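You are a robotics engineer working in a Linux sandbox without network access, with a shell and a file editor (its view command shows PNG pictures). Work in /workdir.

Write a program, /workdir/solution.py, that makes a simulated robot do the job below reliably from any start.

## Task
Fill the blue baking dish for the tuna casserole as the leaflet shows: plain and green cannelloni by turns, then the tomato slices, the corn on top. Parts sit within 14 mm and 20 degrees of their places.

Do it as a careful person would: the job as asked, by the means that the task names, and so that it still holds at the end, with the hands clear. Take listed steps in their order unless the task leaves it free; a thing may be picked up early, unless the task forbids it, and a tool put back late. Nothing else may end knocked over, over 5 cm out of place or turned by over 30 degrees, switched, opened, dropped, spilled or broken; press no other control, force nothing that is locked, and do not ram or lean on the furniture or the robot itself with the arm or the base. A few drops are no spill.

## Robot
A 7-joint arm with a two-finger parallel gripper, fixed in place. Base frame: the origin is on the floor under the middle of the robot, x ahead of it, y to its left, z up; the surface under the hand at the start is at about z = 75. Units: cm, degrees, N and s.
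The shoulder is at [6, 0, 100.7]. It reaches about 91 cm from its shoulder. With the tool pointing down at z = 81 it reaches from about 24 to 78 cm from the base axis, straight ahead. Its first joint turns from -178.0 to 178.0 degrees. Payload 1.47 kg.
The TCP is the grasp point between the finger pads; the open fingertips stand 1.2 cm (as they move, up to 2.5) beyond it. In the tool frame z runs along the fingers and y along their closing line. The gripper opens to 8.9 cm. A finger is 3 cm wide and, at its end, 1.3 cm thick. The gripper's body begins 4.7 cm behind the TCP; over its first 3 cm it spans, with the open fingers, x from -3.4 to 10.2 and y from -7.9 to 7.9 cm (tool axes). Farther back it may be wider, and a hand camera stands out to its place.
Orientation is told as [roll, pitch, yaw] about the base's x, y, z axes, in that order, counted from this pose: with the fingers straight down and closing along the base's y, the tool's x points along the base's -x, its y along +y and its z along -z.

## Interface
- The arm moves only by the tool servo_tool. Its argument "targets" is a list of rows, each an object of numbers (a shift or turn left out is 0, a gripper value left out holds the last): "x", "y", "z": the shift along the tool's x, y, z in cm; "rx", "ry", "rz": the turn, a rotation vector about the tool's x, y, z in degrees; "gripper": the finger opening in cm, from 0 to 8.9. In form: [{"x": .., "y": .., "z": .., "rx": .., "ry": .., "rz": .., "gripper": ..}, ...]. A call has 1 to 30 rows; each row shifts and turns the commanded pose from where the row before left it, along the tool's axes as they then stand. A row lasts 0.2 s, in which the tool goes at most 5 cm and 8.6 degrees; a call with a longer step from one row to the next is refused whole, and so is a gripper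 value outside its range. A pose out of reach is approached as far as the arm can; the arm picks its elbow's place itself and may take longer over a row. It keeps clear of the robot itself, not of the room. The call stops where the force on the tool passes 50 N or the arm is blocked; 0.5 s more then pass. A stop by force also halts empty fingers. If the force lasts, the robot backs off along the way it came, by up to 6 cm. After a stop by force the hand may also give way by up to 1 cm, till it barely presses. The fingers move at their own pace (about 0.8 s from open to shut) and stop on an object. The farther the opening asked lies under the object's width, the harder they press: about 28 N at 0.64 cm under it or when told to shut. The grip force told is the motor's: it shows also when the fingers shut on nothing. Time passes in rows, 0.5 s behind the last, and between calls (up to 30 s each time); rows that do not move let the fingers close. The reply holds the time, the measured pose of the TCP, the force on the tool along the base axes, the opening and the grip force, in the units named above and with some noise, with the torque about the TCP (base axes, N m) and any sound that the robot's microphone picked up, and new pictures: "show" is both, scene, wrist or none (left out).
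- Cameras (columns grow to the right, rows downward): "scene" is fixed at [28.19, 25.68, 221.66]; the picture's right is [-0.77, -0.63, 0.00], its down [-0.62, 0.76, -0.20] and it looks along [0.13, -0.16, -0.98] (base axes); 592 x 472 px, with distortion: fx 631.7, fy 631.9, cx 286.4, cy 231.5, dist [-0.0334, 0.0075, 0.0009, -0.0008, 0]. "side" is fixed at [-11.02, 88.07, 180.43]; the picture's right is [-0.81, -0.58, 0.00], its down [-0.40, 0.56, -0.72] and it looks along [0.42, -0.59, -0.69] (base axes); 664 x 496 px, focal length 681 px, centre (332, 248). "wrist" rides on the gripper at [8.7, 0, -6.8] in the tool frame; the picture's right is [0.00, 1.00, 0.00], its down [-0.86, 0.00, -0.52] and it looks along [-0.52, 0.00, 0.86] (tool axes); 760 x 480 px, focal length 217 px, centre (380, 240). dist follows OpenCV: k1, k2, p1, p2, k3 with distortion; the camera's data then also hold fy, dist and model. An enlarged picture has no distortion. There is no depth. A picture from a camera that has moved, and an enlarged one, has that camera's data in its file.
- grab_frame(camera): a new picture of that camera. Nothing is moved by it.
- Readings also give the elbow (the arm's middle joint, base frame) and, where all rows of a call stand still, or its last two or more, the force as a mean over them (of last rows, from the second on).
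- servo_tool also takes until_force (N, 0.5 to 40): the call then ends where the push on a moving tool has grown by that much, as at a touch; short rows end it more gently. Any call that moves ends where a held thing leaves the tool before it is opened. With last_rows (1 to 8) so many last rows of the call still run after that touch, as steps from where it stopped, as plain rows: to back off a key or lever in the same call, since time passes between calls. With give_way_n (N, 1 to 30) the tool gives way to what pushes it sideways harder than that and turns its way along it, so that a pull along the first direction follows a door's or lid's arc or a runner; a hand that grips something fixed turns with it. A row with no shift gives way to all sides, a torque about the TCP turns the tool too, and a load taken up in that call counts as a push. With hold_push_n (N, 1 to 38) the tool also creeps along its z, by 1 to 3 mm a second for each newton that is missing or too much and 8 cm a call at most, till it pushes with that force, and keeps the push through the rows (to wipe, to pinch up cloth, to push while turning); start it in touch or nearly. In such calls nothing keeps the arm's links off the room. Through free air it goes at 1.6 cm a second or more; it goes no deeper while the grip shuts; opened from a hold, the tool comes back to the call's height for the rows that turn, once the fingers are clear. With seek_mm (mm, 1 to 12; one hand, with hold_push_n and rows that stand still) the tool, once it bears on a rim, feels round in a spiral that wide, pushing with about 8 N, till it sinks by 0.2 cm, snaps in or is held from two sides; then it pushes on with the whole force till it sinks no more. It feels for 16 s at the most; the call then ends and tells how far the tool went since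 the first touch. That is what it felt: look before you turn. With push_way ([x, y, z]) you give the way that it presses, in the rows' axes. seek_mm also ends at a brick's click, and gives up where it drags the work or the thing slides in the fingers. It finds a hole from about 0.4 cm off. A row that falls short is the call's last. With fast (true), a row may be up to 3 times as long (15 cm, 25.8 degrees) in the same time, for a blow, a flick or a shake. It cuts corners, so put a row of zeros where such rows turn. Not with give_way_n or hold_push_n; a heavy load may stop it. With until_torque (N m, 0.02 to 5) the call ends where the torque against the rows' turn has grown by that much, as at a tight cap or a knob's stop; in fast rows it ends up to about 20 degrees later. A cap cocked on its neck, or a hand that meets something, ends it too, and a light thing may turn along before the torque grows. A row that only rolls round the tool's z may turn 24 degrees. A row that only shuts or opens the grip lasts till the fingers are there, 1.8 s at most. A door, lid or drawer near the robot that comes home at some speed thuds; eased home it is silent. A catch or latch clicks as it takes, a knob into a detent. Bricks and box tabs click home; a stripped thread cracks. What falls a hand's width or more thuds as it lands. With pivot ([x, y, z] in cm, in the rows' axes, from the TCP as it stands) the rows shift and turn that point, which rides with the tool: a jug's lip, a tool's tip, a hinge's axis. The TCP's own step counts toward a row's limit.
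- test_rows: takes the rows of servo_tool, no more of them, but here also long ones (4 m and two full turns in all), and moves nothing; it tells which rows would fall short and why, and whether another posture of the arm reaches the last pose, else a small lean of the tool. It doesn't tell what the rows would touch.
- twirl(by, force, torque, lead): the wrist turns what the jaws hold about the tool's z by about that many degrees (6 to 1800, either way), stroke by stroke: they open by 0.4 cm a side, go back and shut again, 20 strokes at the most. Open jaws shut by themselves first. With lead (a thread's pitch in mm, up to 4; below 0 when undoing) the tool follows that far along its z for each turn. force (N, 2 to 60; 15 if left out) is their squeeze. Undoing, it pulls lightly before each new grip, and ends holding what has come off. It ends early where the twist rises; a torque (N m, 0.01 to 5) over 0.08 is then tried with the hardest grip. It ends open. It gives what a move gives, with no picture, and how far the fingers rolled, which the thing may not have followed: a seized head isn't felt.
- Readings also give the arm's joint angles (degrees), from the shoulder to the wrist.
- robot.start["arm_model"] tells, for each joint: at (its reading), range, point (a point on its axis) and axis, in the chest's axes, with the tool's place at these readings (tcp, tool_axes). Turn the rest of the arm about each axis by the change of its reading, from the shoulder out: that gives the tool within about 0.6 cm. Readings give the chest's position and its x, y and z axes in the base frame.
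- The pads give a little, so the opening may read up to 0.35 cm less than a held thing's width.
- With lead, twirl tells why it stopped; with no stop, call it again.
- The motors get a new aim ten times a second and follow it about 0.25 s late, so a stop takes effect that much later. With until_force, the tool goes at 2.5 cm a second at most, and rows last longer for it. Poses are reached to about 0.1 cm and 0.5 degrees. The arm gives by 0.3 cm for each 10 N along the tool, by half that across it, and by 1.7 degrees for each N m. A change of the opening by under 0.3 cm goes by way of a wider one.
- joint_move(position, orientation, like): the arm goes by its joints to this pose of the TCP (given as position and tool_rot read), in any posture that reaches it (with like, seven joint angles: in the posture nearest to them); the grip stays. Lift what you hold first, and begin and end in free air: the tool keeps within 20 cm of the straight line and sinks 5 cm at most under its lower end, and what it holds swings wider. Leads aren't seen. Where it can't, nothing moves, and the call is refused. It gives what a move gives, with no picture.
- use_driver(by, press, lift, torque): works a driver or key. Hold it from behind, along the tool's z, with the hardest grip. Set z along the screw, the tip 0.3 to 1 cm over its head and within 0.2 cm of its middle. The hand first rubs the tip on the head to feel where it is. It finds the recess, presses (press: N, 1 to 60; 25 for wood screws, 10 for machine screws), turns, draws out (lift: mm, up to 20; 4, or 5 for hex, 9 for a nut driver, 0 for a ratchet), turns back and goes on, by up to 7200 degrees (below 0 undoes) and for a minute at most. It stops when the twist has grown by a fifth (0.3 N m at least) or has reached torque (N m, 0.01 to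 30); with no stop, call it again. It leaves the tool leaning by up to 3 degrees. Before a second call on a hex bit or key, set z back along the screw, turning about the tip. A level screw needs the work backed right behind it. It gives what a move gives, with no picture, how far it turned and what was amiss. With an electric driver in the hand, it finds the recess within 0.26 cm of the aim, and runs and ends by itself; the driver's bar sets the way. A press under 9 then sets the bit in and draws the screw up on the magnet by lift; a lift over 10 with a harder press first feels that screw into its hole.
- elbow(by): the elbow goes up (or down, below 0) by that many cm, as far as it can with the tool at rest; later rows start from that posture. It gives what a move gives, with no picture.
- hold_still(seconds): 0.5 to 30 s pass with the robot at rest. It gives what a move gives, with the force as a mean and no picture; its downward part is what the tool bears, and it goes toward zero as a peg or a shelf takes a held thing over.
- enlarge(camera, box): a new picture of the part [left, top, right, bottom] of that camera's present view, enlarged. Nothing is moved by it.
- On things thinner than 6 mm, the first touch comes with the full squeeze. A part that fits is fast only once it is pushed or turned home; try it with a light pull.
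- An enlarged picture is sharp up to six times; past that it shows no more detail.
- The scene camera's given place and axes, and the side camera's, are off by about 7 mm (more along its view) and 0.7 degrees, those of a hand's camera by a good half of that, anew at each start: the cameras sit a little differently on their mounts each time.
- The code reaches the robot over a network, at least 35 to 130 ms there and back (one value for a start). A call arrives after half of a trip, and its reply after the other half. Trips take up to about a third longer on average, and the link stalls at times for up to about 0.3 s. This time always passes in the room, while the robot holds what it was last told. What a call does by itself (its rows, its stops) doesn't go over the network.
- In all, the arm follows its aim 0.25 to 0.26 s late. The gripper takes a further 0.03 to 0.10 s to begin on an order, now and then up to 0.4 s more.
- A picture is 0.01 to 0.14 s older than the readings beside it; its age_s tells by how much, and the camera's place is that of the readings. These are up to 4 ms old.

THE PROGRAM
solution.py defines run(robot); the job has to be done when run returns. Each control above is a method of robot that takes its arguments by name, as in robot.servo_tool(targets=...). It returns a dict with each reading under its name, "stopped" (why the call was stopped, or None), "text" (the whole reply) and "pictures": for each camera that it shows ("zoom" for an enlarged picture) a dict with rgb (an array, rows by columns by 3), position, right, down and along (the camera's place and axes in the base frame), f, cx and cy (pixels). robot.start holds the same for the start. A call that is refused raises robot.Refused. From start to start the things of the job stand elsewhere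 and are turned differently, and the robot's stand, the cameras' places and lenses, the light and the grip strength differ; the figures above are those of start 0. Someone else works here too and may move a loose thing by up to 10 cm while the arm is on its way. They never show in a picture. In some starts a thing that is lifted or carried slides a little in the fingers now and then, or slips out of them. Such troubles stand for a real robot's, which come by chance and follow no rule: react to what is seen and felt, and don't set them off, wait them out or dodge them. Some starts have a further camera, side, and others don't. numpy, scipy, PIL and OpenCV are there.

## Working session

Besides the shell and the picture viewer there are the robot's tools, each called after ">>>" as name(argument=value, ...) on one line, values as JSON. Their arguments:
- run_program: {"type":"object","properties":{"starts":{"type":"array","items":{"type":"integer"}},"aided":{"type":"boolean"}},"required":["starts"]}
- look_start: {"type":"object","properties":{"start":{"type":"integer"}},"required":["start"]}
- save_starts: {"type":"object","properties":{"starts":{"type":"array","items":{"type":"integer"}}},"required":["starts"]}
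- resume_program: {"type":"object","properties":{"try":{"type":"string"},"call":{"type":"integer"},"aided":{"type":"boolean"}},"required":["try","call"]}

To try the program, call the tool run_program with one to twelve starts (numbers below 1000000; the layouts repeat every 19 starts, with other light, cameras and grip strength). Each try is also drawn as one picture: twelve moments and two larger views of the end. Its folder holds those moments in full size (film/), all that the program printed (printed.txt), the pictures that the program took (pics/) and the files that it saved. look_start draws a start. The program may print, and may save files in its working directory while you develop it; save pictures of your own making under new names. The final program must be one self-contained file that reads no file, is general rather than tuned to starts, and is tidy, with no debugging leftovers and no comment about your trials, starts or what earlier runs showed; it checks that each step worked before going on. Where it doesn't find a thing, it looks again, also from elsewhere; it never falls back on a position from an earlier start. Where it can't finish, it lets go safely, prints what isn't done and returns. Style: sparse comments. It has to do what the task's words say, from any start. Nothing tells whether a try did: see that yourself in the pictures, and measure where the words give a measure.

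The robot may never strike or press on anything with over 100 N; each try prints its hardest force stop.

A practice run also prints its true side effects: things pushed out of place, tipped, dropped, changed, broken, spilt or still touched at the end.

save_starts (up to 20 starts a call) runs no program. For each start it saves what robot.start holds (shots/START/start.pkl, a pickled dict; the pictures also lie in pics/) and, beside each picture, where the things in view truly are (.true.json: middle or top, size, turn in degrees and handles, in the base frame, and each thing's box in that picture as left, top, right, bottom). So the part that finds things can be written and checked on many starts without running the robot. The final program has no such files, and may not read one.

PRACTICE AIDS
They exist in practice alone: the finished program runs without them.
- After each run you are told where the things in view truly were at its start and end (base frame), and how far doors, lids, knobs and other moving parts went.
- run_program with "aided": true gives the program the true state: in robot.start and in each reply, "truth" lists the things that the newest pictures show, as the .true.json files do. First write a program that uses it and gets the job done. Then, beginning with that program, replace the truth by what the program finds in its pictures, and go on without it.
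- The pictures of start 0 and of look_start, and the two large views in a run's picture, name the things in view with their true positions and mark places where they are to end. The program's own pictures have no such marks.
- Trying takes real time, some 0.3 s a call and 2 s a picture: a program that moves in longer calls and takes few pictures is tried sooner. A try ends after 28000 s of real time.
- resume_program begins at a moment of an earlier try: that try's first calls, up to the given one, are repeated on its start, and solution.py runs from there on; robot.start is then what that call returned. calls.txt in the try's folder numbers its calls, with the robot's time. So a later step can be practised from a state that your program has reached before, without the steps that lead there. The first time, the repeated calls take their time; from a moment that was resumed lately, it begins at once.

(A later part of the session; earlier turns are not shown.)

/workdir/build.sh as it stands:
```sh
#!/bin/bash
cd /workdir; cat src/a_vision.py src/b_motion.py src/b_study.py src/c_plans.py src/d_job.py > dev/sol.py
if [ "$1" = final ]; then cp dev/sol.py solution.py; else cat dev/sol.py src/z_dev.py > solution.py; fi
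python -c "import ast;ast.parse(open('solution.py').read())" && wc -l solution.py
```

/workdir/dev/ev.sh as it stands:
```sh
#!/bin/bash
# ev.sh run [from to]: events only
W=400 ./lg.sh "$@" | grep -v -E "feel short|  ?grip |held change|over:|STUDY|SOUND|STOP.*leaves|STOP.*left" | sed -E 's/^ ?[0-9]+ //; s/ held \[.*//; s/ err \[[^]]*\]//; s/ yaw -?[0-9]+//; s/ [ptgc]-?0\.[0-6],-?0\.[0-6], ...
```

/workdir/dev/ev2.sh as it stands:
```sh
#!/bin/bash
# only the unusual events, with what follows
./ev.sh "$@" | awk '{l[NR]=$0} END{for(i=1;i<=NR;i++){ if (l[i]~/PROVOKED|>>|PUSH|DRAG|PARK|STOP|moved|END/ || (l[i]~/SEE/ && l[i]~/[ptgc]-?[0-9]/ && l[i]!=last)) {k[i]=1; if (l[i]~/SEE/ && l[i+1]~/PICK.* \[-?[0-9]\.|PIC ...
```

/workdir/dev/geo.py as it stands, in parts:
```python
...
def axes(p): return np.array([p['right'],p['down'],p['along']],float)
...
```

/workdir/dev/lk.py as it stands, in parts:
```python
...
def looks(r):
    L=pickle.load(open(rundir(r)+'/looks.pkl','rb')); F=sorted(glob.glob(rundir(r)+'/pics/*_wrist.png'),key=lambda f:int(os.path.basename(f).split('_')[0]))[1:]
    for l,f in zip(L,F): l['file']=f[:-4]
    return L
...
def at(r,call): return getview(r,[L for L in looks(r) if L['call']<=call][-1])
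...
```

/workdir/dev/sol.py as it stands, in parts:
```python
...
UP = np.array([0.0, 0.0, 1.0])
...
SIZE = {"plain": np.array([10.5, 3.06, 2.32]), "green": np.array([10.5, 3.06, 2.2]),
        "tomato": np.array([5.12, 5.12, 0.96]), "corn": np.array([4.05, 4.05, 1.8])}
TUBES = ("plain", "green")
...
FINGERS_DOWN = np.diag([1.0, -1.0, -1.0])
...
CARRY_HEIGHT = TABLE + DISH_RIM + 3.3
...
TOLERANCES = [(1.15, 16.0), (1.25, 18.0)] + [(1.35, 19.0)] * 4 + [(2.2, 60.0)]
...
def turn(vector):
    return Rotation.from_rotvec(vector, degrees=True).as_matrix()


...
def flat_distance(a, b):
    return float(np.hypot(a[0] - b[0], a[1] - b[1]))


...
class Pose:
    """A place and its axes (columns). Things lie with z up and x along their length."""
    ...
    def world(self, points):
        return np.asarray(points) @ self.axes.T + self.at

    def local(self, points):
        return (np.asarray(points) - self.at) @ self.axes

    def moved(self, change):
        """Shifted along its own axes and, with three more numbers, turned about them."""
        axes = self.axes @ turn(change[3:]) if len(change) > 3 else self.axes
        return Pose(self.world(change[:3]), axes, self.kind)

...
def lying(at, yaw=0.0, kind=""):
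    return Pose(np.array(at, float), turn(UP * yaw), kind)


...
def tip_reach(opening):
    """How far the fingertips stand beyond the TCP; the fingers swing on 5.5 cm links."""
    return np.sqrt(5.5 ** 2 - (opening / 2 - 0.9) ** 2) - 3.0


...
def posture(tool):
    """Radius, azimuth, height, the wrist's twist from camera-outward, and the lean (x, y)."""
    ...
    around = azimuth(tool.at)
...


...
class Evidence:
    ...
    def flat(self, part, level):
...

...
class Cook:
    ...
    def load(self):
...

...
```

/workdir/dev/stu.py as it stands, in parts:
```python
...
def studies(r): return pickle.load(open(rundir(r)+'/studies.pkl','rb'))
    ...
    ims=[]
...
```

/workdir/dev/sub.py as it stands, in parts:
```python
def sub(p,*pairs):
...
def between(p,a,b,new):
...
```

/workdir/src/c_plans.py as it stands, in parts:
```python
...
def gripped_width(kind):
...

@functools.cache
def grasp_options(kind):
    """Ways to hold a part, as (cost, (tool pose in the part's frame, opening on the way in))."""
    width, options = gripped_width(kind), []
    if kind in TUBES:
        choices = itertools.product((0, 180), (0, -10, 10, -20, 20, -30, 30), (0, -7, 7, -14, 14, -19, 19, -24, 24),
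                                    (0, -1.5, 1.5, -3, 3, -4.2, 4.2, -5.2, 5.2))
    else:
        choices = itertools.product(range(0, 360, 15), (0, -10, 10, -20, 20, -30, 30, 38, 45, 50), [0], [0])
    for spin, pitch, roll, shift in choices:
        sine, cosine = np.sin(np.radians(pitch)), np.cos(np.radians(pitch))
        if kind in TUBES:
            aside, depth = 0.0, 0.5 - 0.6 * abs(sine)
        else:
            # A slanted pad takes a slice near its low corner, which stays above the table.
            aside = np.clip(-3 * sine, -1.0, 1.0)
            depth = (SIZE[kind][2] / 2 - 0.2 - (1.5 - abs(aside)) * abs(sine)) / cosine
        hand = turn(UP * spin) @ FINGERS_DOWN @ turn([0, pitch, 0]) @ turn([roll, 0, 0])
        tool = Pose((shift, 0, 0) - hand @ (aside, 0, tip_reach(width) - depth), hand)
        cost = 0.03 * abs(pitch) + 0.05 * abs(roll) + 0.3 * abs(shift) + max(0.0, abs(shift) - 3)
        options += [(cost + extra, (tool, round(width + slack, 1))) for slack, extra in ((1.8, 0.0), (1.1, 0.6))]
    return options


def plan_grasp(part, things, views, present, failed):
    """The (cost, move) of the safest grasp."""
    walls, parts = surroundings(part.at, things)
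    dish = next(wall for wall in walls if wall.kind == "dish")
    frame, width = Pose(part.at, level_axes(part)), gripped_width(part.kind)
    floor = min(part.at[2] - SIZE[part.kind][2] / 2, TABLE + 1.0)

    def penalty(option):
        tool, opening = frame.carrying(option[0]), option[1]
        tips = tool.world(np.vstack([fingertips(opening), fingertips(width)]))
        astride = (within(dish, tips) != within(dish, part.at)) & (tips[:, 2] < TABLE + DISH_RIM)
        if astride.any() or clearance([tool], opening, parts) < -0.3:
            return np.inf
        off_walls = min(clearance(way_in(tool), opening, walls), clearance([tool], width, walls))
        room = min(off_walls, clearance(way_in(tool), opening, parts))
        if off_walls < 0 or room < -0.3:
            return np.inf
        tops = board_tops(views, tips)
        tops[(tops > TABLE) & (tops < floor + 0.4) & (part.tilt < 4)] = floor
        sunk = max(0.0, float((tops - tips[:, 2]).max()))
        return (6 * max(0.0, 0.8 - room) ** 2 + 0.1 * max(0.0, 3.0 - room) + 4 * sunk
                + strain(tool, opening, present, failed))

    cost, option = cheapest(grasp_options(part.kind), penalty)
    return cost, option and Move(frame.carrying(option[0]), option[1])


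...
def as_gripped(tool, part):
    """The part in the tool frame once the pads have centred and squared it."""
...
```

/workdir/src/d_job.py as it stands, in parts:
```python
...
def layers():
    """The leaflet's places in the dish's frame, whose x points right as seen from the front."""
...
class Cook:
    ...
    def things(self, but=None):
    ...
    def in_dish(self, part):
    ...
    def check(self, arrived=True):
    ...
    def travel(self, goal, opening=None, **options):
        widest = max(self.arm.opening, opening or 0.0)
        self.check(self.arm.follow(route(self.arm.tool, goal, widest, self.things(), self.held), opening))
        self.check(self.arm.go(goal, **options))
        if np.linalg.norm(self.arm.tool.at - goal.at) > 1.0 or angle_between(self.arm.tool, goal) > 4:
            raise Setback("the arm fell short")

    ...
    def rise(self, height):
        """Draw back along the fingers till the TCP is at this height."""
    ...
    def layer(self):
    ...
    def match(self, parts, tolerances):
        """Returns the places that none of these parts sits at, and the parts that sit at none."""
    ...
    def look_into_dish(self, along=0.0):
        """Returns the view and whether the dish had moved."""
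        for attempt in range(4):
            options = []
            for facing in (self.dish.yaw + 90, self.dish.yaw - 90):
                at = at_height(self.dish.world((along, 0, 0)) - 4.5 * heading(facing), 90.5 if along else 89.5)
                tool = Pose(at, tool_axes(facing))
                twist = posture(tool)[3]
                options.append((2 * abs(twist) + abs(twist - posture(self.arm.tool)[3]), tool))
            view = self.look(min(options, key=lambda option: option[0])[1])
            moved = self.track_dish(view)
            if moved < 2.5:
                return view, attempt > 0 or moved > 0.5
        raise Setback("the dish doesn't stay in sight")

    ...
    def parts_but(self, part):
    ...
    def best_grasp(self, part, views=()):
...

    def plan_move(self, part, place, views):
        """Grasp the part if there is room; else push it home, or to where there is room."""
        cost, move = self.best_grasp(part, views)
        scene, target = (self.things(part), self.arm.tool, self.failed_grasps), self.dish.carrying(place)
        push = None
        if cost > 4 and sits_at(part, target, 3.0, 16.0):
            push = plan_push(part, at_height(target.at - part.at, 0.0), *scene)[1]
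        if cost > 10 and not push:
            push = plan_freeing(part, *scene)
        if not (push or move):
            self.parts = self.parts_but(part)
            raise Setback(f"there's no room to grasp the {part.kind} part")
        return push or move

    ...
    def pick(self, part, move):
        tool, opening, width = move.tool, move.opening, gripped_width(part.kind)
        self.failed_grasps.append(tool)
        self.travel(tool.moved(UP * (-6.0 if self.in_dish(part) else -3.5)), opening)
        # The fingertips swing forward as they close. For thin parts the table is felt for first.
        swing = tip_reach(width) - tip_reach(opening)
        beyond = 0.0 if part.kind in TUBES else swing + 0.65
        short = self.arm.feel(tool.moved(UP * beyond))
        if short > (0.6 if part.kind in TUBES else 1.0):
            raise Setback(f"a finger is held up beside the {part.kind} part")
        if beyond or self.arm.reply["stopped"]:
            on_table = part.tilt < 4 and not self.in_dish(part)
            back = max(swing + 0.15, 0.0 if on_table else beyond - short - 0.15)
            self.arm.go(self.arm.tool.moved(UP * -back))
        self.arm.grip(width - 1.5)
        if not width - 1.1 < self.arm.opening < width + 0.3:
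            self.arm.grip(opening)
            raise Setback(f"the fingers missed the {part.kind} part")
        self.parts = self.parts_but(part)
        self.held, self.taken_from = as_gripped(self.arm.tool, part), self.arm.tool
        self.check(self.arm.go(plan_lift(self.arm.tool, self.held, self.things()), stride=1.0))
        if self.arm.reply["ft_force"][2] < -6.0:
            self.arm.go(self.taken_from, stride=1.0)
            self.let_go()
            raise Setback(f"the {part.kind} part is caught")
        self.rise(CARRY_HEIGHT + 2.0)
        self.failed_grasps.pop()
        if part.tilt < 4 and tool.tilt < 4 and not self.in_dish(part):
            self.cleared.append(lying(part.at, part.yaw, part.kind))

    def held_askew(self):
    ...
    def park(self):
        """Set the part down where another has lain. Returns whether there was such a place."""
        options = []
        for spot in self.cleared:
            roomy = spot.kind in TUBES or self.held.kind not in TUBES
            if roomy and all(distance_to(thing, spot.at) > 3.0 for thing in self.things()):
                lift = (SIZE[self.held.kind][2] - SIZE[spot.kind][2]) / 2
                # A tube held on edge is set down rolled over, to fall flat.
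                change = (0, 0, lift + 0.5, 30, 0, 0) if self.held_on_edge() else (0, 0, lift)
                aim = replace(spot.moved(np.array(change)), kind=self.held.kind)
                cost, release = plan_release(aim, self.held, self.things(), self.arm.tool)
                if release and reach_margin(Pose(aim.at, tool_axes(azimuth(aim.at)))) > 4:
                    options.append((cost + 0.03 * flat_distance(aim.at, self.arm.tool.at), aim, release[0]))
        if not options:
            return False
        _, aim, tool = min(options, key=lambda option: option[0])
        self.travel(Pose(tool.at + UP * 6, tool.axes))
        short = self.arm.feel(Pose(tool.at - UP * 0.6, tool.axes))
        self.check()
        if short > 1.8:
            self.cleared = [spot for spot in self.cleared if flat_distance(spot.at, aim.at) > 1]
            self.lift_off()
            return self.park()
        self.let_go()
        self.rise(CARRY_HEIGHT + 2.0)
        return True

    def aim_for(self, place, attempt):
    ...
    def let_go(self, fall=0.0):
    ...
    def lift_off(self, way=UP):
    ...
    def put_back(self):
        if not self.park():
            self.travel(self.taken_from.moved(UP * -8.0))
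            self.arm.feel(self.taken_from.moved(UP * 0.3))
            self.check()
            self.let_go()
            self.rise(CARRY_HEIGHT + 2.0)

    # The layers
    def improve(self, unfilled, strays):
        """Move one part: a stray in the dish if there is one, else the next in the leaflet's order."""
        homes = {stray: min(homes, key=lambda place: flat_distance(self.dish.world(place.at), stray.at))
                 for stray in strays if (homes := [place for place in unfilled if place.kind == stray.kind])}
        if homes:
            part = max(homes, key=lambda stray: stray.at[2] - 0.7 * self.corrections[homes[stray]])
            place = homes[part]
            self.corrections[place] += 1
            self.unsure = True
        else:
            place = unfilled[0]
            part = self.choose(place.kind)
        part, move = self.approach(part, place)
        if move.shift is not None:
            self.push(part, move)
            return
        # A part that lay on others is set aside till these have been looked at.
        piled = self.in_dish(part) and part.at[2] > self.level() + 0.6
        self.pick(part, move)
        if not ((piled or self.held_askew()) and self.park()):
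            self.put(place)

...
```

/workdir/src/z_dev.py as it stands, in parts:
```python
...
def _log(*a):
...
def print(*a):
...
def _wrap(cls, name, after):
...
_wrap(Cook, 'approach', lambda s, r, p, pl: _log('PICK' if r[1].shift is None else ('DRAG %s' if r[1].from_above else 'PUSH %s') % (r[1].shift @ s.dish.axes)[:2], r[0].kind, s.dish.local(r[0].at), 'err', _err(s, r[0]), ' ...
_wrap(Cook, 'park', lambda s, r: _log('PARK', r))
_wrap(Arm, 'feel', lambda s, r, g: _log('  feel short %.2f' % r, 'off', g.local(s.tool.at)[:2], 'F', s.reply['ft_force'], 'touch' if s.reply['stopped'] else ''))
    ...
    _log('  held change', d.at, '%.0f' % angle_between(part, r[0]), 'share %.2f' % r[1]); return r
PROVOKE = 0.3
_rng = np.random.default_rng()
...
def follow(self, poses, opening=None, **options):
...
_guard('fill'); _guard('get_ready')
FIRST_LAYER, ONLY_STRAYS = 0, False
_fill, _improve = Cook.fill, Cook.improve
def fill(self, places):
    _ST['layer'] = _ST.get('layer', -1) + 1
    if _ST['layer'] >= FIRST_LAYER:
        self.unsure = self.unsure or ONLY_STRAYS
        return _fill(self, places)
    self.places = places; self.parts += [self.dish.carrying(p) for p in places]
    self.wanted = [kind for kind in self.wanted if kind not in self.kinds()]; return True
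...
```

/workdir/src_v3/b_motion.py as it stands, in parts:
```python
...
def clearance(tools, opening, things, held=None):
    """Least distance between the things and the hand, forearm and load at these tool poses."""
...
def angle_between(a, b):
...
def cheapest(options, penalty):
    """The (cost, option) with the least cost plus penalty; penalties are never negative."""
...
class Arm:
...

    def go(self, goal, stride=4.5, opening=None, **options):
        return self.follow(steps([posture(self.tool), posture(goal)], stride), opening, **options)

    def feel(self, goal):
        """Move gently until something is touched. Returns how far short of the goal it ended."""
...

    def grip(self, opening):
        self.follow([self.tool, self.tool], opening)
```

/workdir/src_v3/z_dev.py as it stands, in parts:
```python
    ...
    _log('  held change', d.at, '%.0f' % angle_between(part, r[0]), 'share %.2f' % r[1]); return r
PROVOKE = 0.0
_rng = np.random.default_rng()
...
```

>>> resume_program(try="022_start1047", call=546)

```text
start 1047: the program ran to its end; ended at 1157 s after 2 calls; force stops 0; side effects: none; picture: runs/024_start1047/film.png
truly, at the start (base frame, cm): blue baking dish middle [48.5, -14.8, 78.1], turned -89.0 degrees; plain cannelloni middle [34.0, 21.5, 77.2], turned 4.0 degrees; spinach cannelloni middle [53.8, 22.4, 77.1], turned -142.0 degrees; plain cannelloni middle [35.4, 12.5, 77.2], turned -90.0 degrees; spinach cannelloni middle [49.2, 12.2, 77.2], turned -89.0 degrees; plain cannelloni middle [32.5, -2.4, 76.2], turned 98.0 degrees; spinach cannelloni middle [49.0, 6.0, 77.2], turned -91.0 degrees; tomato slice middle [28.0, -34.3, 76.0], turned -22.0 degrees; corn wheel middle [34.7, -13.3, 75.9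], turned -149.0 degrees; tomato slice middle [40.7, -36.6, 76.3], turned 124.0 degrees; corn wheel middle [72.7, -53.5, 75.9], turned -123.0 degrees; tomato slice middle [33.4, -44.4, 76.3], turned 144.0 degrees; corn wheel middle [67.2, -33.8, 75.9], turned 9.0 degrees; tomato slice middle [42.1, -45.2, 76.3], turned -120.0 degrees; corn wheel middle [74.5, -38.7, 75.9], turned -169.0 degrees; tomato slice middle [27.9, -53.9, 76.0], turned -4.0 degrees
truly, at the end (base frame, cm): blue baking dish middle [48.5, -14.8, 78.1], turned -89.0 degrees; plain cannelloni middle [48.5, -13.0, 76.8], turned -88.0 degrees; spinach cannelloni middle [48.9, -23.1, 76.8], turned -88.0 degrees; plain cannelloni middle [49.3, -19.8, 76.8], turned -88.0 degrees; spinach cannelloni middle [48.6, -16.3, 76.8], turned -89.0 degrees; plain cannelloni middle [48.4, -6.5, 76.8], turned 90.0 degrees; spinach cannelloni middle [48.3, -9.8, 76.8], turned -88.0 degrees; tomato slice middle [51.7, -21.4, 78.5], turned 24.0 degrees; corn wheel middle [50.9, -7.5, 79.9], turned -146.0 degrees; tomato slice middle [51.3, -7.7, 78.5], turned 125.0 degrees; corn wheel middle [72.7, -53.5, 75.9], turned -123.0 degrees; tomato slice middle [45.5, -8.0, 78.5], turned 173.0 degrees; corn wheel middle [66.1, -36.5, 75.9], turned 3.0 degrees; tomato slice middle [51.2, -14.6, 78.5], turned -119.0 degrees; corn wheel middle [45.4, -8.3, 79.9], turned -170.0 degrees; tomato slice middle [45.8, -14.9, 78.5], turned 11.0 degrees
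clock: 1155.3
position: [72.74, -53.64, 77.88]
tool_rot: [-0.2, 45.2, 150.0]
ft_force: [1.2, -0.2, -0.5]
wrist_torque: [0.0, 0.01, -0.01]
opening: 5.93
grasp_force: 0.0
joint angles: [-47.4, 79.4, 18.3, 43.4, -12.1, 14.5, -10.7]
elbow: [27.44, -20.76, 101.22]
joints allow a turn about the tool's z of: [210.0, -180.0]
chest position: [0.01, -0.01, 100.71]
chest axes: [[1.0, 0.0, 0.0], [0.0, 1.0, 0.0], [0.0, 0.0, 1.0]]
[72.75, -53.61, 77.85] [-0.2, 45.1, 150.0] [-47.4, 79.5, 18.3, 43.4, -12.0, 14.5, -10.7] [27.44, -20.76, 101.22] [-0.2, -0.1, 0.1]
[72.75, -53.61, 77.85] [-0.2, 45.1, 150.0] [-47.4, 79.4, 18.3, 43.4, -12.0, 14.5, -10.7] [27.44, -20.76, 101.22] [0.9, 0.0, 0.1]
```

```bash
cd /workdir; ls runs/022_start1047/pics | head -5;  ls runs/022_start1047/pics | wc -l; sed -n 528,562p runs/022_start1047/calls.txt | tr '\n' ';'; python - <<'EOF'
import pickle,numpy as np,sys
sys.path.insert(0,'dev')
np.set_printoptions(precision=2,suppress=True)
import sol
L=pickle.load(open('runs/022_start1047/looks.pkl','rb'))
for l in L:
    if 535<l['call']<565: print(l['call'],l['p'],sol.posture(sol.Pose(l['p'],l['R'])),l['opening'])
EOF
```

```text
000_scene.json
000_scene.png
000_side.json
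000_side.png
000_wrist.json
478
528 1115.7 s servo_tool;529 1116.5 s servo_tool;530 1120.8 s servo_tool;531 1123.0 s servo_tool;532 1124.0 s servo_tool;533 1125.4 s servo_tool;534 1126.2 s servo_tool;535 1126.6 s enlarge;536 1128.0 s servo_tool;537 1128.8 s servo_tool;538 1129.1 s enlarge;539 1130.7 s servo_tool;540 1131.5 s servo_tool;541 1132.0 s enlarge;542 1159.9 s servo_tool;543 1161.5 s servo_tool;544 1164.2 s servo_tool;545 1164.9 s servo_tool;546 1165.7 s servo_tool;547 1168.6 s servo_tool;548 1169.3 s servo_tool;549 1169.7 s enlarge;550 1170.9 s servo_tool;551 1171.6 s servo_tool;552 1172.1 s enlarge;553 1173.8 s servo_tool;554 1174.5 s servo_tool;555 1175.0 s enlarge;556 1205.9 s servo_tool;557 1206.7 s servo_tool;558 1210.4 s servo_tool;559 1211.2 s servo_tool;560 1212.2 s servo_tool;561 1215.8 s servo_tool;562 1216.5 s servo_tool;537 [ 44.4  -22.85  90.56] [ 44.68 -30.75  90.56  32.15  -0.     0.2 ] 0.0
540 [43.93 -6.92 90.51] [ 38.56 -10.34  90.51  11.94  -0.09  -0.2 ] 0.0
543 [ 66.09 -49.57  85.02] [ 77.9  -39.52  85.02   9.54  38.99 -22.67] 5.92
548 [ 44.15 -14.77  89.48] [ 40.91 -21.16  89.48  22.46  -0.3    0.09] 5.92
551 [ 44.36 -22.81  90.47] [ 44.63 -30.74  90.47  32.14   0.2   -0.2 ] 5.92
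554 [44.07 -6.88 90.54] [ 38.69 -10.24  90.54  11.64  -0.1   -0.2 ] 5.92
557 [ 69.03 -46.73  84.94] [ 78.46 -36.55  84.94 -23.45  22.4  -38.8 ] 5.92
562 [ 44.09 -14.94  89.45] [ 40.92 -21.42  89.45  23.22   0.09   0.2 ] 5.92
```

```bash
cd /workdir; ls runs/022_start1047/pics | sed -n '1,478p' | grep -n wrist.json | awk -F: '{print $2}' | tr '\n' ' ' | cut -c1-1500
```

```text
000_wrist.json 005_wrist.json 007_wrist.json 010_wrist.json 012_wrist.json 015_wrist.json 017_wrist.json 020_wrist.json 023_wrist.json 025_wrist.json 028_wrist.json 038_wrist.json 046_wrist.json 049_wrist.json 052_wrist.json 062_wrist.json 070_wrist.json 073_wrist.json 075_wrist.json 088_wrist.json 091_wrist.json 094_wrist.json 099_wrist.json 101_wrist.json 110_wrist.json 118_wrist.json 120_wrist.json 123_wrist.json 132_wrist.json 139_wrist.json 142_wrist.json 144_wrist.json 153_wrist.json 160_wrist.json 163_wrist.json 165_wrist.json 174_wrist.json 181_wrist.json 184_wrist.json 188_wrist.json 192_wrist.json 194_wrist.json 196_wrist.json 206_wrist.json 213_wrist.json 215_wrist.json 217_wrist.json 227_wrist.json 235_wrist.json 237_wrist.json 239_wrist.json 248_wrist.json 256_wrist.json 258_wrist.json 260_wrist.json 270_wrist.json 277_wrist.json 280_wrist.json 282_wrist.json 291_wrist.json 299_wrist.json 301_wrist.json 303_wrist.json 313_wrist.json 320_wrist.json 323_wrist.json 326_wrist.json 330_wrist.json 332_wrist.json 334_wrist.json 343_wrist.json 350_wrist.json 353_wrist.json 355_wrist.json 364_wrist.json 371_wrist.json 374_wrist.json 376_wrist.json 387_wrist.json 390_wrist.json 393_wrist.json 409_wrist.json 412_wrist.json 415_wrist.json 419_wrist.json 421_wrist.json 432_wrist.json 435_wrist.json 438_wrist.json 446_wrist.json 449_wrist.json 452_wrist.json 461_wrist.json 464_wrist.json 467_wrist.json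 478_wrist.json 485_wrist.json 488_wrist.json 491_wrist.json 494_wrist.json 
```

>>> resume_program(try="022_start1047", call=544)

```text
start 1047: the program ran to its end; ended at 1156 s after 2 calls; force stops 0; side effects: none; picture: runs/025_start1047/film.png
truly, at the start (base frame, cm): blue baking dish middle [48.5, -14.8, 78.1], turned -89.0 degrees; plain cannelloni middle [34.0, 21.5, 77.2], turned 4.0 degrees; spinach cannelloni middle [53.8, 22.4, 77.1], turned -142.0 degrees; plain cannelloni middle [35.4, 12.5, 77.2], turned -90.0 degrees; spinach cannelloni middle [49.2, 12.2, 77.2], turned -89.0 degrees; plain cannelloni middle [32.5, -2.4, 76.2], turned 98.0 degrees; spinach cannelloni middle [49.0, 6.0, 77.2], turned -91.0 degrees; tomato slice middle [28.0, -34.3, 76.0], turned -22.0 degrees; corn wheel middle [34.7, -13.3, 75.9], turned -149.0 degrees; tomato slice middle [40.7, -36.6, 76.3], turned 124.0 degrees; corn wheel middle [72.7, -53.5, 75.9], turned -123.0 degrees; tomato slice middle [33.4, -44.4, 76.3], turned 144.0 degrees; corn wheel middle [67.2, -33.8, 75.9], turned 9.0 degrees; tomato slice middle [42.1, -45.2, 76.3], turned -120.0 degrees; corn wheel middle [74.5, -38.7, 75.9], turned -169.0 degrees; tomato slice middle [27.9, -53.9, 76.0], turned -4.0 degrees
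truly, at the end (base frame, cm): blue baking dish middle [48.5, -14.8, 78.1], turned -89.0 degrees; plain cannelloni middle [48.5, -13.0, 76.8], turned -88.0 degrees; spinach cannelloni middle [48.9, -23.1, 76.8], turned -88.0 degrees; plain cannelloni middle [49.3, -19.8, 76.8], turned -88.0 degrees; spinach cannelloni middle [48.6, -16.3, 76.8], turned -89.0 degrees; plain cannelloni middle [48.4, -6.5, 76.8], turned 90.0 degrees; spinach cannelloni middle [48.3, -9.8, 76.8], turned -88.0 degrees; tomato slice middle [51.7, -21.4, 78.5], turned 24.0 degrees; corn wheel middle [50.9, -7.5, 79.9], turned -146.0 degrees; tomato slice middle [51.3, -7.7, 78.5], turned 125.0 degrees; corn wheel middle [72.7, -53.5, 75.9], turned -123.0 degrees; tomato slice middle [45.5, -8.0, 78.5], turned 173.0 degrees; corn wheel middle [66.1, -36.5, 75.9], turned 3.0 degrees; tomato slice middle [51.2, -14.6, 78.5], turned -119.0 degrees; corn wheel middle [45.4, -8.3, 79.9], turned -170.0 degrees; tomato slice middle [45.8, -14.9, 78.5], turned 11.0 degrees
clock: 1153.6
position: [69.85, -51.71, 80.93]
tool_rot: [-0.2, 45.1, 150.0]
ft_force: [1.1, -0.3, -0.2]
wrist_torque: [0.02, 0.02, 0.0]
opening: 5.93
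grasp_force: 0.0
joint angles: [-51.3, 64.2, 17.2, 67.6, -13.0, 6.0, -7.5]
elbow: [25.24, -21.26, 108.92]
joints allow a turn about the tool's z of: [230.0, -200.0]
chest position: [0.01, -0.01, 100.71]
chest axes: [[1.0, 0.0, 0.0], [0.0, 1.0, 0.0], [0.0, 0.0, 1.0]]
[69.85, -51.71, 80.93] [-0.2, 45.1, 150.0] [-51.3, 64.2, 17.2, 67.6, -13.0, 5.9, -7.5] [25.24, -21.26, 108.92] [-1.0, -0.5, -0.4]
[69.85, -51.71, 80.94] [-0.2, 45.1, 150.0] [-51.3, 64.2, 17.2, 67.6, -13.0, 5.9, -7.5] [25.24, -21.26, 108.92] [-0.4, 0.5, 0.5]
```

```bash
cd /workdir; python - <<'EOF'
import json,numpy as np,glob
np.set_printoptions(precision=2,suppress=True)
for n in (543,545,557,559,571,573):
    try: j=json.load(open('runs/022_start1047/pics/%d_wrist.json'%n))
    except Exception as e: print(n,'none'); continue
    R=np.array([j['right'],j['down'],j['along']]).T
    C=np.array([[0,1,0],[-0.86,0,-0.52],[-0.52,0,0.86]]).T; C/=np.linalg.norm(C,axis=0)
    T=R@C.T
    print(n,np.array(j['position'])-T@np.array([8.7,0,-6.8]),T[:,2],j.get('age_s'))
EOF
grep -n "PICK\|PUSH" runs/022_start1047/log.txt | tail -5 | cut -c1-260
```

```text
543 none
545 none
557 none
559 none
571 none
573 none
208: 1059 #510 PICK corn [21.44 17.56  0.84] err [ 0.02 -0.11  0.06] yaw 0 tilt 3/0 post [ 70. -44.   0.   0.] 5.9 J [-44  64  32  49 -29  74  55] E [ 28 -18 110]
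244: 1585 #656 PUSH [-1.41  1.41] corn [39.32 23.21  0.95] err [ 0.09 -0.06  0.  ] yaw 0 tilt 3/0 post [ 84.  -3.  25. -24.] 0.0 J [-50  63  15  61 -30  24  21] E [ 25 -21 109]
247: 1694 #667 PUSH [-1.41  1.41] corn [37.86 24.65  0.7 ] err [-0.08 -0.17  0.19] yaw 0 tilt 5/0 post [ 84.  -4.  25. -24.] 0.0 J [-48  63  15  60 -31  25  23] E [ 26 -20 109]
250: 1756 #678 PICK corn [36.42 26.12  0.87] err [ 0.03 -0.    0.07] yaw 0 tilt 2/0 post [ 85.   6.  39. -23.] 5.9 J [-47  64  14  67 -18   6   2] E [ 27 -20 109]
257: 1792 #696 PICK corn [28.23  6.5   1.72] err [ 0.12  0.03 -0.02] yaw 0 tilt 2/0 post [66. 26.  0.  0.] 5.9 J [-66  53  41  72 -35  67  -8] E [ 19 -22 115]
```

```bash
cd /workdir; grep -c "fell short" runs/*/log.txt | grep -v ":0"; grep -H "PICK" runs/0{09,10,11,12,13,14,20,21,22}*/log.txt | awk -F'post' '{split($2,a,/[][ ]+/); if (a[2]+0>78) print $0}' | sed -E 's/ +/ /g; s/err.*post/post/; s/runs.//; s/.log.txt//' | cut -c1-170
```

```text
runs/022_start1047/log.txt:8
runs/022_start1097/log.txt:1
009_start47: 197 #115 PICK green [20.12 78.24 75.98] tilt 3 post [79. 72. 9. 17.] 4.9 J [ 57 73 52 45 -53 63 -57] E [ 18 26 106]
009_start53: 720 #389 PICK corn [82.61 37.78 75.67] tilt 1 post [ 85. -11. 43. 12.] 5.9 J [ 26 62 -2 67 -42 10 50] E [ 31 12 110]
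010_start59: 549 #343 PICK corn [ 74.61 -38.63 75.92] tilt 5 post [79. 44. 32. 11.] 5.9 J [-54 65 35 58 -10 44 -51] E [ 25 -21 109]
010_start59: 608 #381 PICK corn [ 72.77 -53.4 75.89] tilt 2 post [ 85. 9. 39. -23.] 5.9 J [-58 65 25 68 -35 8 8] E [ 23 -23 109]
010_start62: 614 #389 PICK corn [ 72.2 -54.7 75.98] tilt 1 post [ 85. 10. 39. -23.] 5.9 J [-48 63 13 68 5 6 -22] E [ 26 -20 109]
013_start80: 1006 #398 PICK corn [24.37 24.42 0.91] post [79. 38. 19. 33.] 5.9 J [-145 -60 147 68 77 49 -87] E [ 30 14 111]
013_start93: 690 #388 PICK corn [37.91 22.56 0.97] post [ 79. 6. 26. -15.] 5.9 J [-62 60 38 72 -49 31 19] E [ 22 -23 112]
022_start1047: 926 #451 PICK corn [24.56 25.41 0.81] post [79. 44. 29. 8.] 5.9 J [-57 68 42 58 -18 44 -48] E [ 25 -22 108]
022_start1047: 1756 #678 PICK corn [36.42 26.12 0.87] post [ 85. 6. 39. -23.] 5.9 J [-47 64 14 67 -18 6 2] E [ 27 -20 109]grep: runs/011*/log.txt: No such file or directory
```

```bash
cd /workdir/dev; for r in 022_start1086 022_start1030 022_start1097; do echo == $r; ./ev2.sh $r | cut -c1-130 | awk 'NR<=200' | grep -n "" | tail -n +1 | wc -l; tail -3 ../runs/$r/printed.txt; done; ./ev2.sh 022_start1086 | cut -c1-130 | head -40
```

```text
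== 022_start1086
80
Trying again: the plain part isn't where it was.
Trying again: the plain part isn't where it was.
Not done: corn (4 places).
== 022_start1030
88
Trying again: the plain part isn't where it was.
Trying again: the tomato part slipped out.
Not done: tomato slices (3 places), corn (6 places).
== 022_start1097
57
Trying again: the green part slipped out.
Trying again: the tomato part slipped out.
The dish is filled.
#21 >> the plain part isn't where it was.
#41 PROVOKED at [-0.51 -10.03 9.39] plain
#98 >> the plain part isn't where it was.
#155 >> the plain part isn't where it was.
#166 >> the plain part isn't where it was.
#179 PUSH [-7.91 -1.22] plain [-2.87 -9.4 1.23] tilt 1/117
#182 >> the fingers are held up at the plain part.
#196 DRAG [0.28 -1.98] plain [-2.51 -9.26 0.62] tilt 4/117
#322 PROVOKED at [-6.55 3.55 9.63] tomato
#332 SEE t0.2,0.1,0.8/20(0.2) . .
#332 PICK tomato [-6.8 2.9 4.28] tilt 20/0
#340 PROVOKED at [-3.1 11.53 8.25] tomato
#453 PROVOKED at [-5.38 10.82 9.64] corn
#467 >> the corn part isn't where it was.
#529 PROVOKED at [-13.27 10.46 9.71] corn
#551 PROVOKED at [-8.31 0.1 9.49] corn
#561 SEE c-3.0,2.4,0.1/54 . . .
#561 PUSH [3.18 3.18] corn [-9.96 -0.43 5.02] err n/a
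#575 SEE c-2.6,2.6,-0.4/55 . . .
#575 PUSH [1.41 -1.41] corn [-9.63 -0.18 4.55] err n/a
#589 SEE c-2.5,2.4,-0.6/50 . . .
#589 PUSH [1.41 -1.41] corn [-9.48 -0.44 4.3] err n/a
#603 SEE c-2.4,2.3,-0.9/41 . . .
#603 PUSH [1.41 -1.41] corn [-9.38 -0.52 4.04] err n/a
#617 SEE c-2.3,2.1,-1.0/23 c1.3,-0.4,0.0/0(1.3) . .
#617 PICK corn [-5.7 2.42 4.9] tilt 0/0
#640 SEE c-2.3,2.0,-1.0/24 . . .
#640 DRAG [1.41 -1.41] corn [-9.32 -0.75 3.88] err n/a
#654 SEE c-2.5,0.9,-2.0/53 c0.8,-0.4,0.0/0(0.9) . .
#654 PUSH [-0. -2.] corn [-9.49 -1.9 2.87] err n/a
#657 >> the fingers are held up at the corn part.
#667 SEE c-2.5,0.7,-2.0/53 c0.7,-0.6,0.0/0(0.9) . .
#667 PUSH [-0. -2.] corn [-9.54 -2.06 2.92] err n/a
#670 >> the fingers are held up at the corn part.
#680 SEE c-2.5,0.8,-2.0/53 c0.9,-0.5,0.0/0(1.0) . .
#680 PUSH [-0. 2.] corn [-9.52 -1.95 2.88] err n/a
#694 SEE c-2.6,1.8,-2.0/53 c0.9,-0.4,0.0/0(1.0) . .
#694 PUSH [-0. -2.] corn [-9.57 -0.99 2.93] err n/a
#697 >> the fingers are held up at the corn part.
#707 SEE c-2.6,1.9,-2.0/53 c0.9,-0.4,0.0/0(1.0) . .
```

```bash
cd /workdir/dev; ./ev2.sh 022_start1030 | cut -c1-130 | grep -A14 "PROVOKED.*tomato" | head -40; cat pl.py | head -40; cat sh5.py
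```

```text
#302 PROVOKED at [10.17 -4.45 9.53] tomato
#312 SEE t3.1,-1.3,0.0/64(3.5) . . .
#312 PUSH [0. 2.] tomato [10.07 -4.09 3.5] tilt 64/65
#326 SEE t3.0,-1.2,0.4/57(3.5) . . .
#326 PUSH [-3.18 3.18] tomato [10.03 -4.05 3.86] tilt 57/65
#340 SEE t3.1,-1.2,0.3/57(3.5) . . .
#340 PUSH [-3.18 3.18] tomato [10.1 -4.04 3.83] tilt 57/65
#354 SEE t2.6,-1.0,-0.0/56(3.1) . . .
#354 DRAG [-3.18 3.18] tomato [9.59 -3.84 3.48] tilt 56/56
#368 SEE t2.4,-1.0,-0.6/52(2.8) . . .
#368 PUSH [0. 2.] tomato [9.35 -3.77 2.94] tilt 52/47
#382 SEE t2.3,-0.9,-0.6/52(2.8) . . .
#382 PUSH [-2. -0.] tomato [9.34 -3.75 2.93] tilt 52/47
#396 SEE t2.2,-1.0,-0.6/52(2.7) . . .
#396 PUSH [-2. 0.] tomato [9.22 -3.75 2.89] tilt 52/44
# plans for the strays of recorded studies (results from ev4.pkl)
from stu import *
import time,types
from multiprocessing import Pool
R=pickle.load(open('ev4.pkl','rb'))
def job(n):
    r,i=OLD[n]; s=studies(r)[i]; c=Cook.__new__(Cook); c.dish=Pose(*s['dish'],'dish'); c.leaflet=[Pose(a,x,k) for k,a,x in s['things'] if k=='leaflet'][0]
    Ls=list(layers().values()); j=[k for k,L in enumerate(Ls) if L[0].kind in s['kinds']][0]; c.places=Ls[j]; c.corrections=Counter(); c.failed_grasps=[]
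    c.parts=R[n]+[c.dish.carrying(p) for L in Ls[:j] for p in L]; v=s['views'][0]; c.arm=types.SimpleNamespace(tool=Pose(v['p'],v['R']))
    un,st=c.match(c.layer(),TOLERANCES); out=[]
    for p in sorted(st,key=lambda p:-p.at[2])[:1]:
        place=min((q for q in un if q.kind==p.kind),key=lambda q:flat_distance(c.dish.world(q.at),p.at)); t0=time.time()
        try: m=c.plan_move(p,place,[]); d='grasp %.1f'%c.best_grasp(p)[0] if m.shift is None else '%s %s'%('drag' if m.from_above else 'push',(m.shift@c.dish.axes)[:2])
        except Setback as e: d=str(e)
        out.append('%s %s t%.0f y%.0f: %s (%.0fs)'%(p.kind,c.dish.local(p.at),p.tilt,wrap(p.yaw-c.dish.yaw,180),d,time.time()-t0))
    return '%d %s #%d '%(n,r[9:],s['call'])+' | '.join(out)
OLD=[a for a in ALL if a[0].startswith('014')]
with Pool(2) as Q: print(*Q.map(job,[int(a) for a in sys.argv[1:]] or sorted(R),1),sep='\n')
# sh5.py run:index ... : the run's own studies
from stu import *
ims=[]
for a in sys.argv[1:]:
    r,i=a.split(':'); s=studies(r)[int(i)]; dish=Pose(*s['dish'],'dish'); V=[sview(v) for v in s['views']]; P=[Pose(a,x,k) for k,a,x in s['result']]
    print(a,[(p.kind[0],dish.local(p.at).round(1).tolist(),round(p.tilt)) for p in P])
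    for w,c in zip([*V,V[0]],(0,0,0,1)): w.call=a; ims.append(draw(w,P,1,c))
sheet(ims,4,470)
```

```bash
cd /workdir/dev; cat > e.py <<'EOF'
from sub import *
sub('b_motion.py',
('''    def go(self, goal, stride=4.5''','''    def is_at(self, goal):
        return np.linalg.norm(self.tool.at - goal.at) < 1.0 and angle_between(self.tool, goal) < 4

    def go(self, goal, stride=4.5'''),
('''    def grip(self, opening):
        self.follow([self.tool, self.tool], opening)
''','''    def grip(self, opening):
        self.follow([self.tool, self.tool], opening)

    def settle(self):
        self.follow([self.tool] * 3)
'''))
between('c_plans.py','@functools.cache\ndef grasp_options','def plan_grasp','''@functools.cache
def grasp_options(kind, leaning):
    """Ways to hold a part, as (cost, (tool pose in the part's frame, opening on the way in))."""
    width, options = gripped_width(kind), []
    if kind in TUBES:
        choices = itertools.product((0, 180), (0, -10, 10, -20, 20, -30, 30), (0, -7, 7, -14, 14, -19, 19, -24, 24),
                                    (0, -1.5, 1.5, -3, 3, -4.2, 4.2, -5.2, 5.2))
    else:
        pitches = range(-90, 91, 15) if leaning else (0, -10, 10, -20, 20, -30, 30, 38, 45, 50)
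        choices = itertools.product(range(0, 360, 15), pitches, [0], [0])
    for spin, pitch, roll, shift in choices:
        sine, cosine = np.sin(np.radians(pitch)), np.cos(np.radians(pitch))
        # Where the part's middle lies on the pads: to one side, and behind their tips.
        if kind in TUBES:
            holds = [(0.0, 0.5 - 0.6 * abs(sine), 0.0)]
        elif leaning:
            holds = [(aside, depth, 0.4 * abs(aside) + 0.8 - depth) for aside in (-1.1, 0, 1.1) for depth in (0.25, 0.8)]
        else:
            # A slanted pad takes a slice near its low corner, which stays above the table.
            aside = np.clip(-3 * sine, -1.0, 1.0)
            holds = [(aside, (SIZE[kind][2] / 2 - 0.2 - (1.5 - abs(aside)) * abs(sine)) / cosine, 0.0)]
        hand = turn(UP * spin) @ FINGERS_DOWN @ turn([0, pitch, 0]) @ turn([roll, 0, 0])
        for aside, depth, cost in holds:
            tool = Pose((shift, 0, 0) - hand @ (aside, 0, tip_reach(width) - depth), hand)
            cost += 0.03 * abs(pitch) + 0.05 * abs(roll) + 0.3 * abs(shift) + max(0.0, abs(shift) - 3)
            options += [(cost + extra, (tool, round(width + slack, 1))) for slack, extra in ((1.8, 0.0), (1.1, 0.6))]
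    return options


def leans(part):
    return part.kind not in TUBES and part.tilt > 25


''')
sub('c_plans.py',
('cheapest(grasp_options(part.kind), penalty)','cheapest(grasp_options(part.kind, leans(part)), penalty)'),
('if astride.any() or clearance([tool], opening, parts) < -0.3:','if tool.tilt > 55 or astride.any() or clearance([tool], opening, parts) < -0.3:'))
sub('d_job.py',
('''        self.check(self.arm.go(goal, **options))
        if np.linalg.norm(self.arm.tool.at - goal.at) > 1.0 or angle_between(self.arm.tool, goal) > 4:
            raise''','''        for _ in range(3):
            if not self.arm.is_at(goal):
                self.arm.settle()
                self.check(self.arm.go(goal, stride=1.5))
        self.check(self.arm.go(goal, **options))
        if not self.arm.is_at(goal):
            raise'''),
('''        if part.tilt < 4 and tool.tilt < 4 and not self.in_dish(part):
            self.cleared.append(lying(part.at, part.yaw, part.kind))
''','''        if part.tilt < 4 and tool.tilt < 4 and not self.in_dish(part):
            self.cleared.append(lying(part.at, part.yaw, part.kind))
'''),
('''        options = []
        for spot in self.cleared:
''','''        # A slice held steeply is set down on its edge, to fall flat.
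        pitch = np.degrees(np.arctan2(self.held.axes[0, 2], -self.held.axes[2, 2]))
        self.held.axes = turn([0, pitch - np.clip(pitch, -45, 45), 0]) @ self.held.axes
        options = []
        for spot in self.cleared:
'''),
('''aim, release[0]))''','''release[0]))'''),
('''        _, aim, tool = min(options, key=lambda option: option[0])
        self.travel(Pose(tool.at + UP * 6, tool.axes))
        short = self.arm.feel(Pose(tool.at - UP * 0.6, tool.axes))
        self.check()
        if short > 1.8:
            self.cleared = [spot for spot in self.cleared if flat_distance(spot.at, aim.at) > 1]
            self.lift_off()
            return self.park()
        self.let_go()
        self.rise(CARRY_HEIGHT + 2.0)
        return True
''','''        tool = min(options, key=lambda option: option[0])[1]
        self.travel(Pose(tool.at + UP * 6, tool.axes))
        self.set_down(Pose(tool.at - UP * 0.6, tool.axes))
        return True

    def set_down(self, tool):
        self.arm.feel(tool)
        self.check()
        self.let_go()
        self.rise(CARRY_HEIGHT + 2.0)
'''),
('''            self.arm.feel(self.taken_from.moved(UP * 0.3))
            self.check()
            self.let_go()
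            self.rise(CARRY_HEIGHT + 2.0)
''','''            self.set_down(self.taken_from.moved(UP * 0.3))
'''),
('''    def plan_move(self, part, place, views):''','''    def blocker(self, part):
        """The neighbour to set aside so that a leaning slice can be grasped, or None."""
        def cost(without):
            rest = [thing for thing in self.things(part) if thing not in without]
            return min(20.0, plan_grasp(part, rest, [], self.arm.tool, [])[0])

        if not leans(part) or cost([]) < 10:
            return None
        beside = [other for other in self.layer()
                  if other is not part and flat_distance(other.at, part.at) < 7 and self.best_grasp(other)[0] < 10]
        if not beside or cost(beside) > 10:
            return None
        return min(beside, key=lambda other: cost([other]) + flat_distance(other.at, part.at))

    def plan_move(self, part, place, views):'''),
('''            self.corrections[place] += 1
            self.unsure = True
''','''            self.unsure = True
            if blocker := self.blocker(part):
                self.pick(blocker, self.best_grasp(blocker)[1])
                self.put_back()
                return
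            self.corrections[place] += 1
'''))
sub('z_dev.py',
("PROVOKE = 0.3","PROVOKE = 0.0"),
("FIRST_LAYER, ONLY_STRAYS = 0, False","FIRST_LAYER, ONLY_STRAYS = 2, True"),
("_wrap(Cook, 'park',","""_is_at = Arm.is_at
def is_at(self, goal):
    r = _is_at(self, goal)
    if not r: _log('SHORT', goal.local(self.tool.at), '%.0f' % angle_between(goal, self.tool), 'post', posture(goal).round(), 'joints', np.round(self.reply['joint angles']).astype(int), np.round(self.reply['elbow']))
    return r
Arm.is_at = is_at
_wrap(Cook, 'blocker', lambda s, r, p: r and _log('BLOCKER', s.dish.local(r.at)))
_wrap(Cook, 'park',"""))
sub('z_dev.py',("    self.places = places; self.parts +=","    self.cleared += [lying(self.dish.world((x, -15, 1.2)), 0, 'plain') for x in (-8, 8)] * ONLY_STRAYS\n    self.places = places; self.parts +="))
EOF
python e.py; cd ..; ./build.sh; cd dev; cat stu.py | head -40; cat > pl2.py <<'EOF'
# plans for the strays of a run's own studies: pl2.py run:index ...
from stu import *
import time,types
for a in sys.argv[1:]:
    r,i=a.split(':'); s=studies(r)[int(i)]; c=Cook.__new__(Cook); c.dish=Pose(*s['dish'],'dish'); c.leaflet=[Pose(a,x,k) for k,a,x in s['things'] if k=='leaflet'][0]
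    Ls=list(layers().values()); j=[k for k,L in enumerate(Ls) if L[0].kind in s['kinds']][0]; c.places=Ls[j]; c.corrections=Counter(); c.failed_grasps=[]
    c.parts=[Pose(a,x,k) for k,a,x in s['result']]+[Pose(a,x,k) for k,a,x in s['things'] if k in SIZE and k not in s['kinds']]; v=s['views'][0]; c.arm=types.SimpleNamespace(tool=Pose(v['p'],v['R']))
    un,st=c.match(c.layer(),TOLERANCES)
    for p in sorted(st,key=lambda p:-p.at[2])[:1]:
        place=min((q for q in un if q.kind==p.kind),key=lambda q:flat_distance(c.dish.world(q.at),p.at)); t0=time.time()
        b=c.blocker(p); d=''
        if b: d='blocker %s; '%c.dish.local(b.at); c.parts=c.parts_but(b)
        try: m=c.plan_move(p,place,[]); d+='grasp %.1f tilt %.0f held %s'%(c.best_grasp(p)[0],m.tool.tilt,as_gripped(m.tool,p).axes[:,2]) if m.shift is None else '%s %s'%('drag' if m.from_above else 'push',(m.shift@c.dish.axes)[:2])
        except Setback as e: d=str(e)
        print(a,s['call'],'%s %s t%.0f: %s (%.0fs)'%(p.kind,c.dish.local(p.at),p.tilt,d,time.time()-t0))
EOF
grep STUDY ../runs/022_start1086/log.txt | awk '{printf "%s:%s ",$2,$4}'; echo; grep STUDY ../runs/022_start1030/log.txt | awk '{printf "%s:%s ",$2,$4}'
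```

```text
1810 solution.py
from lk import *
@functools.cache
def studies(r): return pickle.load(open(rundir(r)+'/studies.pkl','rb'))
def sview(v,zoom=False):
    p=dict(v['zoom' if zoom and 'zoom' in v else 'pic']); p['rgb']=cv2.imdecode(p['jpg'],1)[...,::-1]
    w=View(p,Pose(v['p'],v['R']),v['opening'],v['mount'],v['wood']); w.truth=v['truth']; w.call=0; return w
def crop(w,dish):
    px=w.project(dish.world(corners('dish'))); c=(px.min(0)+px.max(0))/2; h=int(min(240,max(np.ptp(px,axis=0)/(1.58,1))/2+5)); wd=int(h*1.58)
    c=np.clip(c,(wd,h),(760-wd,480-h)).astype(int); return (c[0]-wd,c[1]-h,c[0]+wd,c[1]+h)
ALL=[(r,i) for r in sorted(os.path.basename(os.path.dirname(f)) for f in glob.glob('/workdir/runs/*/studies.pkl')) for i in range(len(studies(r)))]
if __name__=='__main__':
    ims=[]
    for n,(r,i) in enumerate(ALL):
        s=studies(r)[i]; w=sview(s['views'][0],True); w.call=n
        if s['why']!='retry': ims.append(draw(w,[],1,False,crop(w,Pose(*s['dish'],'dish'))))
    print(len(ALL),len(ims)); sheet(ims,7,270)
#30:0 #51:1 #96:2 #107:3 #153:4 #164:5 #175:6 #192:7 #248:8 #332:9 #350:10 #419:11 #463:12 #477:13 #539:14 #561:15 #575:16 #589:17 #603:18 #617:19 #640:20 #654:21 #667:22 #680:23 #694:24 #707:25 #721:26 #735:27 #758:28 #772:29 #793:30 #807:31 #821:32 #835:33 #849:34 #863:35 #877:36 #891:37 #905:38 #919:39 #933:40 #947:41 #961:42 #975:43 
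#41:0 #63:1 #88:2 #111:3 #182:4 #228:5 #312:6 #326:7 #340:8 #354:9 #368:10 #382:11 #396:12 #410:13 #424:14 #438:15 #452:16 #466:17 #480:18 #494:19 #517:20 #531:21 #545:22 #559:23 #573:24 #586:25 #600:26 #614:27 #627:28 #640:29 #654:30 #668:31 #682:32 #696:33 #710:34 #724:35 #738:36 #752:37 
```

```bash
cd /workdir/dev; python pl2.py 022_start1086:{15,16,17,18,19,21} 022_start1030:{6,7,9,10,12} 2>&1 | tail -20; python sh5.py 022_start1086:15 022_start1030:6 >/dev/null
```

```text
022_start1086:15 561 corn [-9.96 -0.43  5.02] t54: grasp 8.5 tilt 25 held [ 0.5  -0.   -0.87] (10s)
022_start1086:16 575 corn [-9.63 -0.18  4.55] t55: blocker [-6.68  3.03  4.9 ]; grasp 3.8 tilt 11 held [ 0.71 -0.   -0.71] (16s)
022_start1086:17 589 corn [-9.48 -0.44  4.3 ] t50: blocker [-6.56  3.15  4.9 ]; grasp 3.4 tilt 20 held [ 0.5  -0.   -0.87] (21s)
022_start1086:18 603 corn [-9.38 -0.52  4.04] t41: blocker [-6.43  3.19  4.9 ]; grasp 5.6 tilt 26 held [ 0.26  0.   -0.97] (20s)
022_start1086:19 617 corn [-5.7   2.42  4.9 ] t0: grasp 1.0 tilt 0 held [ 0.  0. -1.] (2s)
022_start1086:21 654 corn [-9.49 -1.9   2.87] t53: push [-0. -2.] (41s)
022_start1030:6 312 tomato [10.07 -4.09  3.5 ] t64: push [0.  4.5] (21s)
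022_start1030:7 326 tomato [10.03 -4.05  3.86] t57: push [0.  4.5] (21s)
022_start1030:9 354 tomato [ 9.59 -3.84  3.48] t56: push [0.  4.5] (24s)
022_start1030:10 368 tomato [ 9.35 -3.77  2.94] t52: push [0. 2.] (28s)
022_start1030:12 396 tomato [ 9.22 -3.75  2.89] t52: push [-0.   4.5] (33s)
```

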